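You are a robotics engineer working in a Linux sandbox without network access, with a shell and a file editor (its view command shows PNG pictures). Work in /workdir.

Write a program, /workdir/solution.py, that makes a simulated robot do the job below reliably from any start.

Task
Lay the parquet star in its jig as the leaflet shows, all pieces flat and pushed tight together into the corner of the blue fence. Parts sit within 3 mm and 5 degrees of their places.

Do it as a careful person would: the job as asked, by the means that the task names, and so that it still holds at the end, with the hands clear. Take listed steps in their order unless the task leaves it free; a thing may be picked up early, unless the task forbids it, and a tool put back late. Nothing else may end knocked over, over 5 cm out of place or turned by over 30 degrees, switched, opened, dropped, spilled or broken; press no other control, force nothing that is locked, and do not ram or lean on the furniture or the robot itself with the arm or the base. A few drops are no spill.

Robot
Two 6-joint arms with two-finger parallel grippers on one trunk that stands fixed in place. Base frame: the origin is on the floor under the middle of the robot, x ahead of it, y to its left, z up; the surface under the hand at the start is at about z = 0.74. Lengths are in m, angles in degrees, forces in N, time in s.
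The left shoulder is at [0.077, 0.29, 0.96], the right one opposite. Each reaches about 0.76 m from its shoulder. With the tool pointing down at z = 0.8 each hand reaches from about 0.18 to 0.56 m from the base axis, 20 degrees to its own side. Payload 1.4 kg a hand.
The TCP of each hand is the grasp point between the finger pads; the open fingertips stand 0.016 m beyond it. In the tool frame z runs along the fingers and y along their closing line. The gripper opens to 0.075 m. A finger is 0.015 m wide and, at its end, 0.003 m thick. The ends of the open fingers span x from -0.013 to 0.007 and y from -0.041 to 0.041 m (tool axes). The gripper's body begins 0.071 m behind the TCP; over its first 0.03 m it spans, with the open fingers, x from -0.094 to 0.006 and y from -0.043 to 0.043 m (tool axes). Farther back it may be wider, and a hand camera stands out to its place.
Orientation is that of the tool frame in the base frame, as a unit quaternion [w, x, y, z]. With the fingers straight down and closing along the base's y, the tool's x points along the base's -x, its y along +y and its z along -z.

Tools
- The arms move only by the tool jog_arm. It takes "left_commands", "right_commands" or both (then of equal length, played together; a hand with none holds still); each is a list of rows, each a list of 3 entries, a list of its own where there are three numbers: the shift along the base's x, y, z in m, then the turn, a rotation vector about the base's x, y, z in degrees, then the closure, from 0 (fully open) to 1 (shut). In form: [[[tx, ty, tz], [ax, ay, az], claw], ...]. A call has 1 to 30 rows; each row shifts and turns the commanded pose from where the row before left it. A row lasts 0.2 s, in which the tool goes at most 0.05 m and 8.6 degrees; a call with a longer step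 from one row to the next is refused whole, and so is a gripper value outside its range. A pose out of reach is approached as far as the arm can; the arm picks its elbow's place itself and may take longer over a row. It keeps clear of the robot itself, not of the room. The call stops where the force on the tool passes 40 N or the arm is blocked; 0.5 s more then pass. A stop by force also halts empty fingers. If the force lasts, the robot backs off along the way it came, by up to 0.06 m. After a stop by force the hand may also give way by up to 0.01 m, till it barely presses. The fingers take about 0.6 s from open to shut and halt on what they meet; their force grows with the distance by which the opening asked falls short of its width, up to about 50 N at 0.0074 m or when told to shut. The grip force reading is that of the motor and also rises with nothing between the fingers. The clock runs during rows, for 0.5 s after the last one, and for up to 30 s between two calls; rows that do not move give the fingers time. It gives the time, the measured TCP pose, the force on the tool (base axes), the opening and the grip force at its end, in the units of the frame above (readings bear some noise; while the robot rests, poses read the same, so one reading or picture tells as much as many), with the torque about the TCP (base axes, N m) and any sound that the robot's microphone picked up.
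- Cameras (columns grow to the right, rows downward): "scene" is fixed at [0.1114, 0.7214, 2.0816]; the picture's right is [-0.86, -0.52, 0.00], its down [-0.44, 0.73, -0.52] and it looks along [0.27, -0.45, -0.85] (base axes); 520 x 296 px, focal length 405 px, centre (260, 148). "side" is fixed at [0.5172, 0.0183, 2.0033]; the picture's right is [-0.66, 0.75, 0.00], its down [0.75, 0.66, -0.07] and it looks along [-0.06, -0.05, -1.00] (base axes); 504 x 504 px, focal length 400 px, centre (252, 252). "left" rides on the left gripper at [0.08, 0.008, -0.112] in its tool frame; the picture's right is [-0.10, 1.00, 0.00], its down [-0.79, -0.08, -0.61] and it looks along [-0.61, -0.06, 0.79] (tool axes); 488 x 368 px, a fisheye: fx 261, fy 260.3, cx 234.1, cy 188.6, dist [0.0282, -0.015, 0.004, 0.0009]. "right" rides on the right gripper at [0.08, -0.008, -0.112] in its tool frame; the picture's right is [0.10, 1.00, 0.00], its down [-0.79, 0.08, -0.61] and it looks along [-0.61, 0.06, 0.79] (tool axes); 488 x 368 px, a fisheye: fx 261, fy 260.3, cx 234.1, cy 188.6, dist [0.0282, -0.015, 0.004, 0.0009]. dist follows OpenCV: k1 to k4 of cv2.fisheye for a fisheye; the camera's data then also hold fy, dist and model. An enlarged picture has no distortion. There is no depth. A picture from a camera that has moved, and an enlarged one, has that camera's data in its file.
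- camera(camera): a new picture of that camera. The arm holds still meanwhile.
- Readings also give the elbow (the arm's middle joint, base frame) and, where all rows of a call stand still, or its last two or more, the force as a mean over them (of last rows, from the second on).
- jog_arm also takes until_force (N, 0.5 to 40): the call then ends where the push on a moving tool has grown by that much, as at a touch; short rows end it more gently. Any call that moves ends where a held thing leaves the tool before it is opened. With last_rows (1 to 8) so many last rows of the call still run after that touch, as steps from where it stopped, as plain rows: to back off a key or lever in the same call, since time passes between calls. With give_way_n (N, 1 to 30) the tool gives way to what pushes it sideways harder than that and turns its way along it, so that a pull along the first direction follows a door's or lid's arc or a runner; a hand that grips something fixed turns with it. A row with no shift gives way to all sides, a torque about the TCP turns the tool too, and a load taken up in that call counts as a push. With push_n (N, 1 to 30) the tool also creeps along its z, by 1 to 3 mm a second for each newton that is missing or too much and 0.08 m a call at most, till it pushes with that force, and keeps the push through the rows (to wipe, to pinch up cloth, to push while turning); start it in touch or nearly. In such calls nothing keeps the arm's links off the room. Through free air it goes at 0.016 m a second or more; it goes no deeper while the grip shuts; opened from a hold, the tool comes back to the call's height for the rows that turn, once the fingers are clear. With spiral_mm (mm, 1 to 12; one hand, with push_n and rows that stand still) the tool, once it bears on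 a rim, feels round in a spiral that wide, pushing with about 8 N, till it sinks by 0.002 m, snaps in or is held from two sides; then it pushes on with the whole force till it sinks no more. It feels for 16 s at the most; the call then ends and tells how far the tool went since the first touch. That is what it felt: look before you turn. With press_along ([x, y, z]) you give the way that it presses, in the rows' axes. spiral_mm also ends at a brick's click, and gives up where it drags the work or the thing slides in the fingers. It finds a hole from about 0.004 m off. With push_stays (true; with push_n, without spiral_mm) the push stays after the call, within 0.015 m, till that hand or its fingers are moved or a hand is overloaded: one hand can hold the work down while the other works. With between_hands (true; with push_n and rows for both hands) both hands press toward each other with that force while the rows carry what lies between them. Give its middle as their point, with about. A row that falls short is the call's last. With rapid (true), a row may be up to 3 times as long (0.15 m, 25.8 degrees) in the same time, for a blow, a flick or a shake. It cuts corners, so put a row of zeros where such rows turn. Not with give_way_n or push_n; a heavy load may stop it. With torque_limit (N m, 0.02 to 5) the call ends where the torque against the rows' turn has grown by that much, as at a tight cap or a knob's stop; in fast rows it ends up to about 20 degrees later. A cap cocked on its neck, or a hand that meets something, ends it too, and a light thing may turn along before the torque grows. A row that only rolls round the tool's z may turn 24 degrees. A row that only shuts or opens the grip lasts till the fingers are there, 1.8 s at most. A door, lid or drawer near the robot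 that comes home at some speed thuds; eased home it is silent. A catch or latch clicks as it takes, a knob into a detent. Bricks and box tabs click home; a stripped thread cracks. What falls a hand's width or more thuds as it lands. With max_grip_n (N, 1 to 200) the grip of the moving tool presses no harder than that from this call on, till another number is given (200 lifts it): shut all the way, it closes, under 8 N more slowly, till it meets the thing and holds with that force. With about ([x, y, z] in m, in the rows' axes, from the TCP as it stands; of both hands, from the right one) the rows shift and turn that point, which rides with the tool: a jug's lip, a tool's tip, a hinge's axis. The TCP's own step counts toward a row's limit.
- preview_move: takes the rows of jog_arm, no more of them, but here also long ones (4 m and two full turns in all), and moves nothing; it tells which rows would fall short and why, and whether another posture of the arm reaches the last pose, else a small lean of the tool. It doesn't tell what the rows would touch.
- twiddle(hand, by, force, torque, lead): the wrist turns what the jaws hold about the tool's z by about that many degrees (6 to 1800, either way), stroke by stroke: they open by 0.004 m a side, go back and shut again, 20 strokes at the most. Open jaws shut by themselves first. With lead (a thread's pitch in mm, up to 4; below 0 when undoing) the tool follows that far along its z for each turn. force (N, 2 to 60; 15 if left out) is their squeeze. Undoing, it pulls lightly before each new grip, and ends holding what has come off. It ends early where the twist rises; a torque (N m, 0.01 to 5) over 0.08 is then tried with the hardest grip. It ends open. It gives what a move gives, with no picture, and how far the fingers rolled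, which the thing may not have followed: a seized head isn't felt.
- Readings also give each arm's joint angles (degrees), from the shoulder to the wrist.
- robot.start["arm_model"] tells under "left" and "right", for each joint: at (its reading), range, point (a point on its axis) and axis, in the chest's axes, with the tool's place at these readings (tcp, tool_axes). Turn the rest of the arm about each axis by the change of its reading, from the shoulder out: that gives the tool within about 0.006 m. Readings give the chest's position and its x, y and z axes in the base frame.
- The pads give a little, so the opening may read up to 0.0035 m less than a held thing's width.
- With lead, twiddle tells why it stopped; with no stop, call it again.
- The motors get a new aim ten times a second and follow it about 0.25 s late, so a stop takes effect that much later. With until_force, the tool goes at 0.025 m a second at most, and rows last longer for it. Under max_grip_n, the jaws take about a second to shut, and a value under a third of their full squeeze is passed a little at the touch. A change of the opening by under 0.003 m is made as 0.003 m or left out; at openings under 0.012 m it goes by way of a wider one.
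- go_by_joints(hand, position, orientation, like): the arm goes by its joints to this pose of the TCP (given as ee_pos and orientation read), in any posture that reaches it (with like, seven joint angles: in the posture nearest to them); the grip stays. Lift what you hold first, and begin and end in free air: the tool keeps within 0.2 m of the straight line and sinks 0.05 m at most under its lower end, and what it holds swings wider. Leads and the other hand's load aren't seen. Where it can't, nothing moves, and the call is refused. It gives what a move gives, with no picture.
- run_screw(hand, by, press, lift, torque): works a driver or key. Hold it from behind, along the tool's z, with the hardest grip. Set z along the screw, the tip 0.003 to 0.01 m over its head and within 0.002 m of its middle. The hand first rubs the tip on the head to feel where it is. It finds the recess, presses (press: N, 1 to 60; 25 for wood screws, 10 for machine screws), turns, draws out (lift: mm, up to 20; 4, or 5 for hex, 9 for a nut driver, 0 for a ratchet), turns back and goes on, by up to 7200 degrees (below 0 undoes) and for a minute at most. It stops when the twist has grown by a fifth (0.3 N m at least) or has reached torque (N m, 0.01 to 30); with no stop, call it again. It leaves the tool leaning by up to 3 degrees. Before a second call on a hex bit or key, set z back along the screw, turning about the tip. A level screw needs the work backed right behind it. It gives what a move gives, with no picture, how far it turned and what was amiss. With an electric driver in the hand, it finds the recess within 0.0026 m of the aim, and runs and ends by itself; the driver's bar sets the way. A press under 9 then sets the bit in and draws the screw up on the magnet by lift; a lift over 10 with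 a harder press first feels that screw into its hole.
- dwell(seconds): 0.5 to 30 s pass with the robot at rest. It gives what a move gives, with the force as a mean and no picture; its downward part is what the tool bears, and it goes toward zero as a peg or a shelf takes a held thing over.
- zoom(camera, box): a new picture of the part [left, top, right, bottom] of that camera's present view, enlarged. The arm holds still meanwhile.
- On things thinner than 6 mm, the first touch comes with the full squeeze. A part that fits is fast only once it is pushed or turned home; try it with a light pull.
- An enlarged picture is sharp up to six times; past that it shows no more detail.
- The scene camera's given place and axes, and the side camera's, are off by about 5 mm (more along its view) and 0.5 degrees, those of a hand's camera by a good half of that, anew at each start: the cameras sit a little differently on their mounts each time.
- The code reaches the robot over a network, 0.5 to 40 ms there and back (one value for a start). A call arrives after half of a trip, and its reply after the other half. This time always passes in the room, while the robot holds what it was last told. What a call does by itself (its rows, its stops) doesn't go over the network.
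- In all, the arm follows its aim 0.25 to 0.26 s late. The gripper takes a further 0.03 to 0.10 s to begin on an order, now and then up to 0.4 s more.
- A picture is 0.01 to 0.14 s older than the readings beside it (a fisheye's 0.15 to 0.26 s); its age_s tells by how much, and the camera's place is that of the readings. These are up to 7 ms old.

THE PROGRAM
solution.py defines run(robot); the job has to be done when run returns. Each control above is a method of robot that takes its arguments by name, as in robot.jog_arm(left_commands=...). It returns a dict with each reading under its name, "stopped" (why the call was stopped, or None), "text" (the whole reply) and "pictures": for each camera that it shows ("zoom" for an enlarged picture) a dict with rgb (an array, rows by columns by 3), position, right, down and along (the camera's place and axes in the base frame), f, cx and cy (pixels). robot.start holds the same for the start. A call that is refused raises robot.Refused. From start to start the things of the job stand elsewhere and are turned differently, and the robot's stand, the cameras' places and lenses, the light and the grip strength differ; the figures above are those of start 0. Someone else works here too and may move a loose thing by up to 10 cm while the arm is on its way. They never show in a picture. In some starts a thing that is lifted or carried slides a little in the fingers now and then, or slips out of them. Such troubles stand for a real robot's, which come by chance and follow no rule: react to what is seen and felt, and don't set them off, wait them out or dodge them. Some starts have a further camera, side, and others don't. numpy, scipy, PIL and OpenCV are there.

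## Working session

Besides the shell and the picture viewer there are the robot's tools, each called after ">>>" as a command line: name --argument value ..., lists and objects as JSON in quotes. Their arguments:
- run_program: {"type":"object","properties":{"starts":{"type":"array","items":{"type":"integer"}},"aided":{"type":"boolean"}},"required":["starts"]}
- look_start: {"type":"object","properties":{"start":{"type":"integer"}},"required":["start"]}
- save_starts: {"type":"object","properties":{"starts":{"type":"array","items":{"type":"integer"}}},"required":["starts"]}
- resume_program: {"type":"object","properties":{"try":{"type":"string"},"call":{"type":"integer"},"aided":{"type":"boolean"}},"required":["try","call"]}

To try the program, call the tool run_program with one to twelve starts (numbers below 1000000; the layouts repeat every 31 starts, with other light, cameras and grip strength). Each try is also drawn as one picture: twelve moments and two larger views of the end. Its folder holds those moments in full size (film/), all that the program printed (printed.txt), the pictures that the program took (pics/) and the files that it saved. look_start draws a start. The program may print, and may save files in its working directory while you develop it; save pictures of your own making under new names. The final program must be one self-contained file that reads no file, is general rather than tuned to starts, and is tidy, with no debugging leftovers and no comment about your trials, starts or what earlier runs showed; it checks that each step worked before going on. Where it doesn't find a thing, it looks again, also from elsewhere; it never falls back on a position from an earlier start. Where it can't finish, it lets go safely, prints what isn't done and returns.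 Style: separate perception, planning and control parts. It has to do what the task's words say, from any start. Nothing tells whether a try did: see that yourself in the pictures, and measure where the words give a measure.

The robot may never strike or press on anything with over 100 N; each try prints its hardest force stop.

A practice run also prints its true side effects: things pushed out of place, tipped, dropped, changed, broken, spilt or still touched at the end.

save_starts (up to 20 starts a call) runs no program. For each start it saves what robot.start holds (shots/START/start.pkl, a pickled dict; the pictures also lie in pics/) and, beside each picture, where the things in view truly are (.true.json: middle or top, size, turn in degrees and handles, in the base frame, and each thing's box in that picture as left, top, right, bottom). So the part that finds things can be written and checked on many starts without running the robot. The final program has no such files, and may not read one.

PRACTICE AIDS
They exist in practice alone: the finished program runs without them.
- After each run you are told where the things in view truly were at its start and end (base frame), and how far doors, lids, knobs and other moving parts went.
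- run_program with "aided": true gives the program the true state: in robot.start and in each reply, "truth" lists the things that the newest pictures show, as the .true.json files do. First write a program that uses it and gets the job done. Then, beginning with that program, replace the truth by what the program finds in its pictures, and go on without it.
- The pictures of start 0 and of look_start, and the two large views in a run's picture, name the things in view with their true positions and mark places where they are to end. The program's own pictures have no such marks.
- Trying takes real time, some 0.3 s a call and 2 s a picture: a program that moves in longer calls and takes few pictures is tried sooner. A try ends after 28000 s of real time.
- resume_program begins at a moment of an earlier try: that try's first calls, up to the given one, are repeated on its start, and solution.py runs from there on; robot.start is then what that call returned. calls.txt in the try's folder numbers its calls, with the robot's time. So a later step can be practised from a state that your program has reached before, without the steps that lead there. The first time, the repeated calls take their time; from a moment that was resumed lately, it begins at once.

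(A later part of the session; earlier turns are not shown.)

View /tmp/a.png

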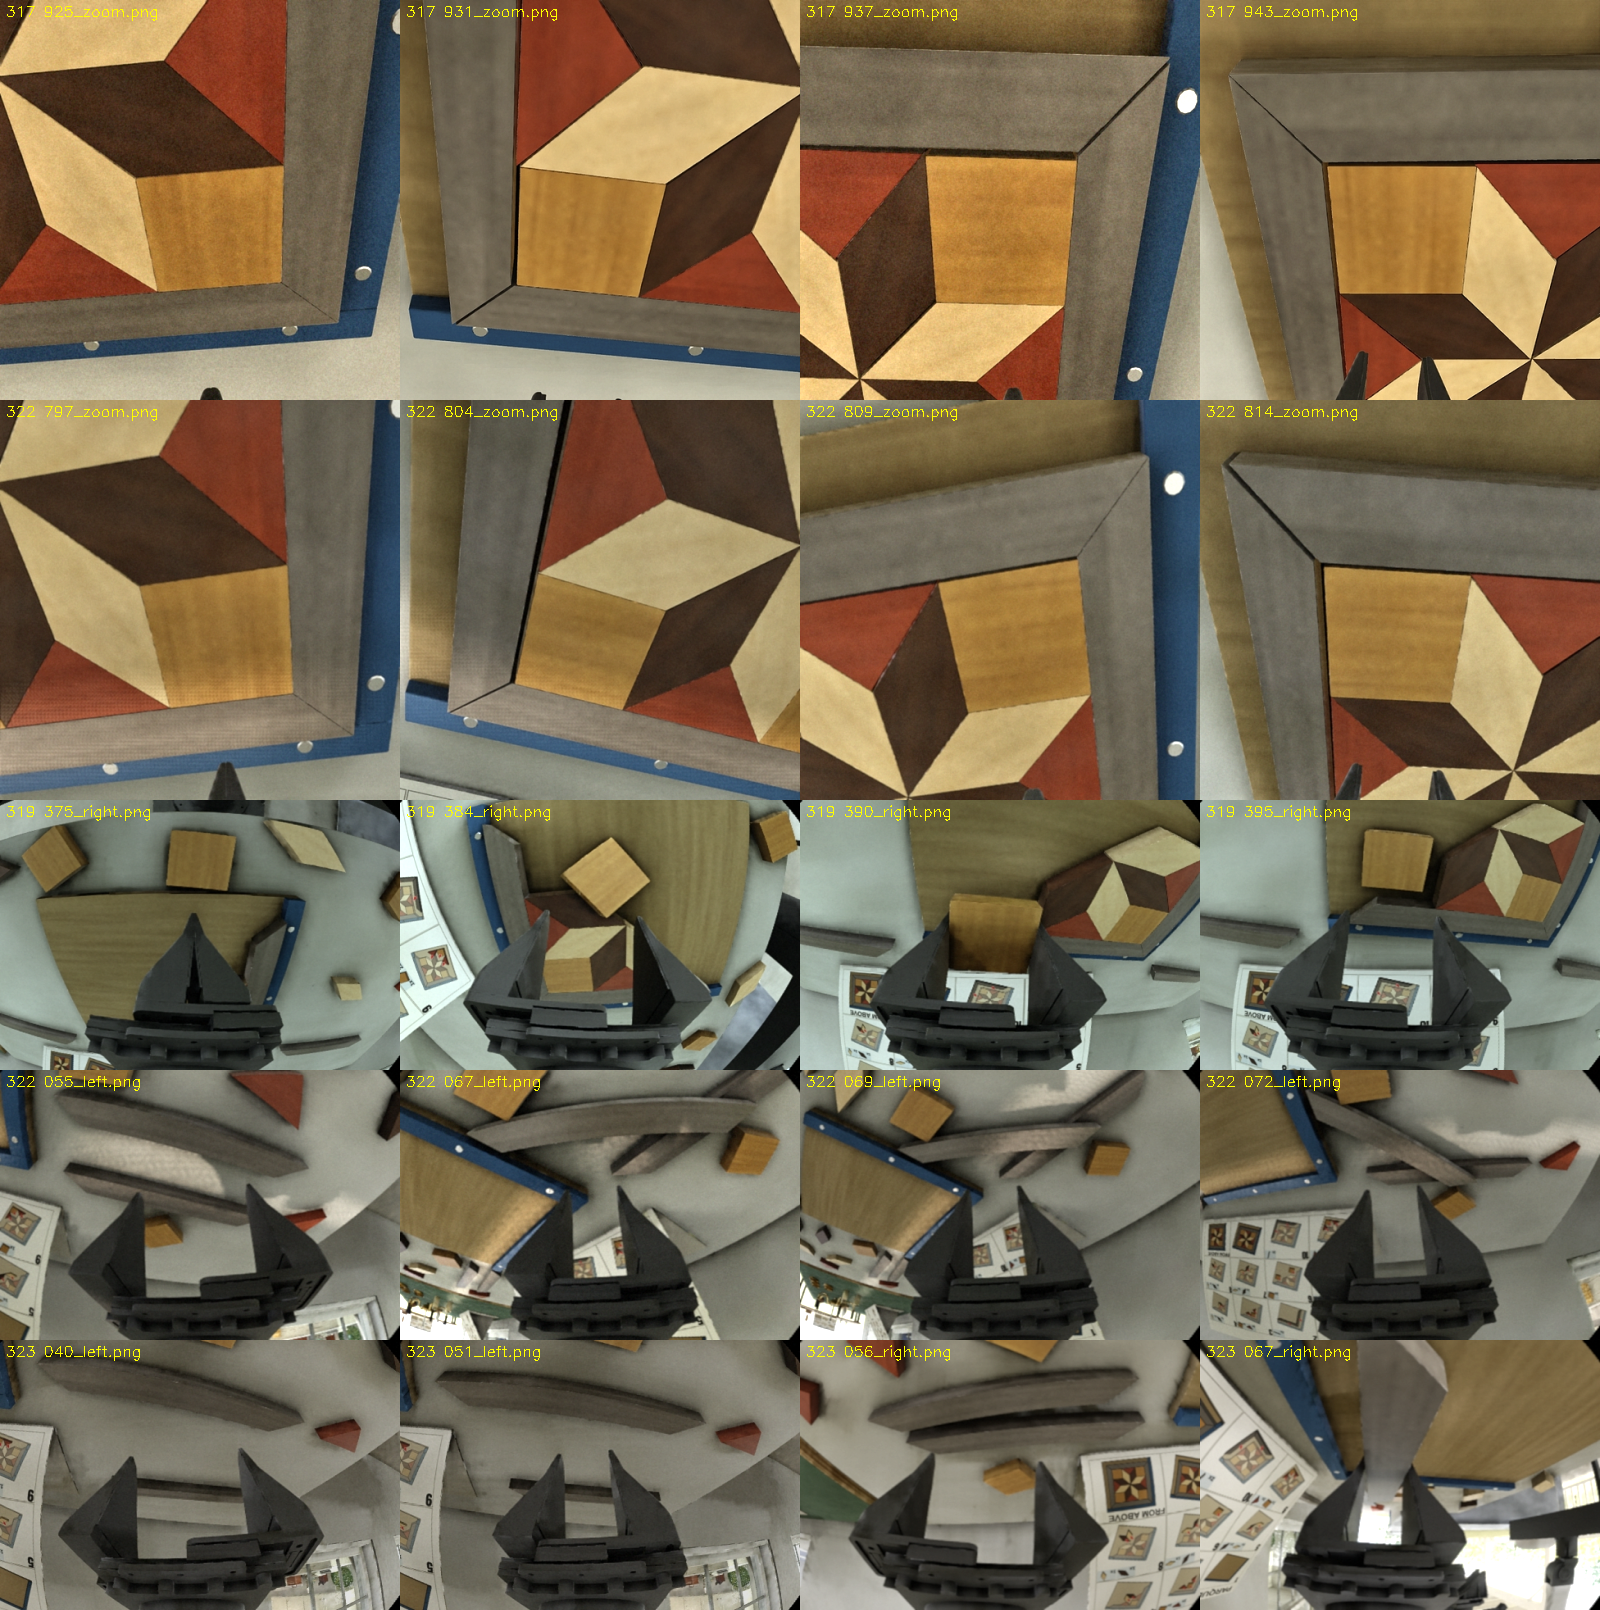

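```bash
cd /workdir; cmp solution.py runs/070_start323/solution.py && echo "identical to the file that was run"; sed -n 1,30p solution.py; grep -n -E "open\(|pickle|imread|imwrite|truth|TODO|debug|trial|start [0-9]" solution.py; grep -n "print(" solution.py; grep -n -A1 "^# =====" solution.py | grep -v "=====" | grep "#"; cp solution.py dev/final_solution.py
```

```text
identical to the file that was run
"""Lays the parquet star in its jig.

The hand cameras find the jig and the twenty pieces and calibrate the arms on the way. Each piece
is then carried to just short of its place, in the leaflet's order, and pushed home with the
fingertips. Every step is looked at afterwards and repeated if it did not work.

Parts: geometry, the robot's shape, perception, planning, control, and the job itself.
"""
import itertools
import os
from collections import Counter
from dataclasses import dataclass

os.environ.setdefault("OPENBLAS_NUM_THREADS", "1")

import cv2
import numpy as np
from scipy import sparse

cv2.setNumThreads(1)

# ======================================================================================
# Geometry: frames, polygons, the pieces and the pattern
# ======================================================================================

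MM = 1e-3
DEG = np.pi / 180

TABLE = 0.74
BOARD = TABLE + 12 * MM
3003:        print(f"Stopped: {trouble}.")
3005:    print(f"Not in place: pieces {', '.join(undone)}." if undone else "The parquet star is laid.")
3009:        print(f"The hand could not be taken away: {refusal}")
23-# Geometry: frames, polygons, the pieces and the pattern
291-# The robot's shape: arm kinematics and the gripper
448-# Perception: pictures, finding shapes in them, fitting their edges
724-# Perception: the estimate of where the arms and the things truly are
1314-# Perception: pieces that stand, lean or lie on others
1466-# Planning: how pieces slide when the fingertips push them
1576-# Planning: free room, ways through the air and viewpoints
1742-# Planning: gripping a piece and putting it down
1884-# Planning: pushes, chosen by trying many in the simulation
2169-# Planning: getting a piece to lie flat again
2326-# Control: moving an arm, gripping, putting down and pushing
2566-# The job
```

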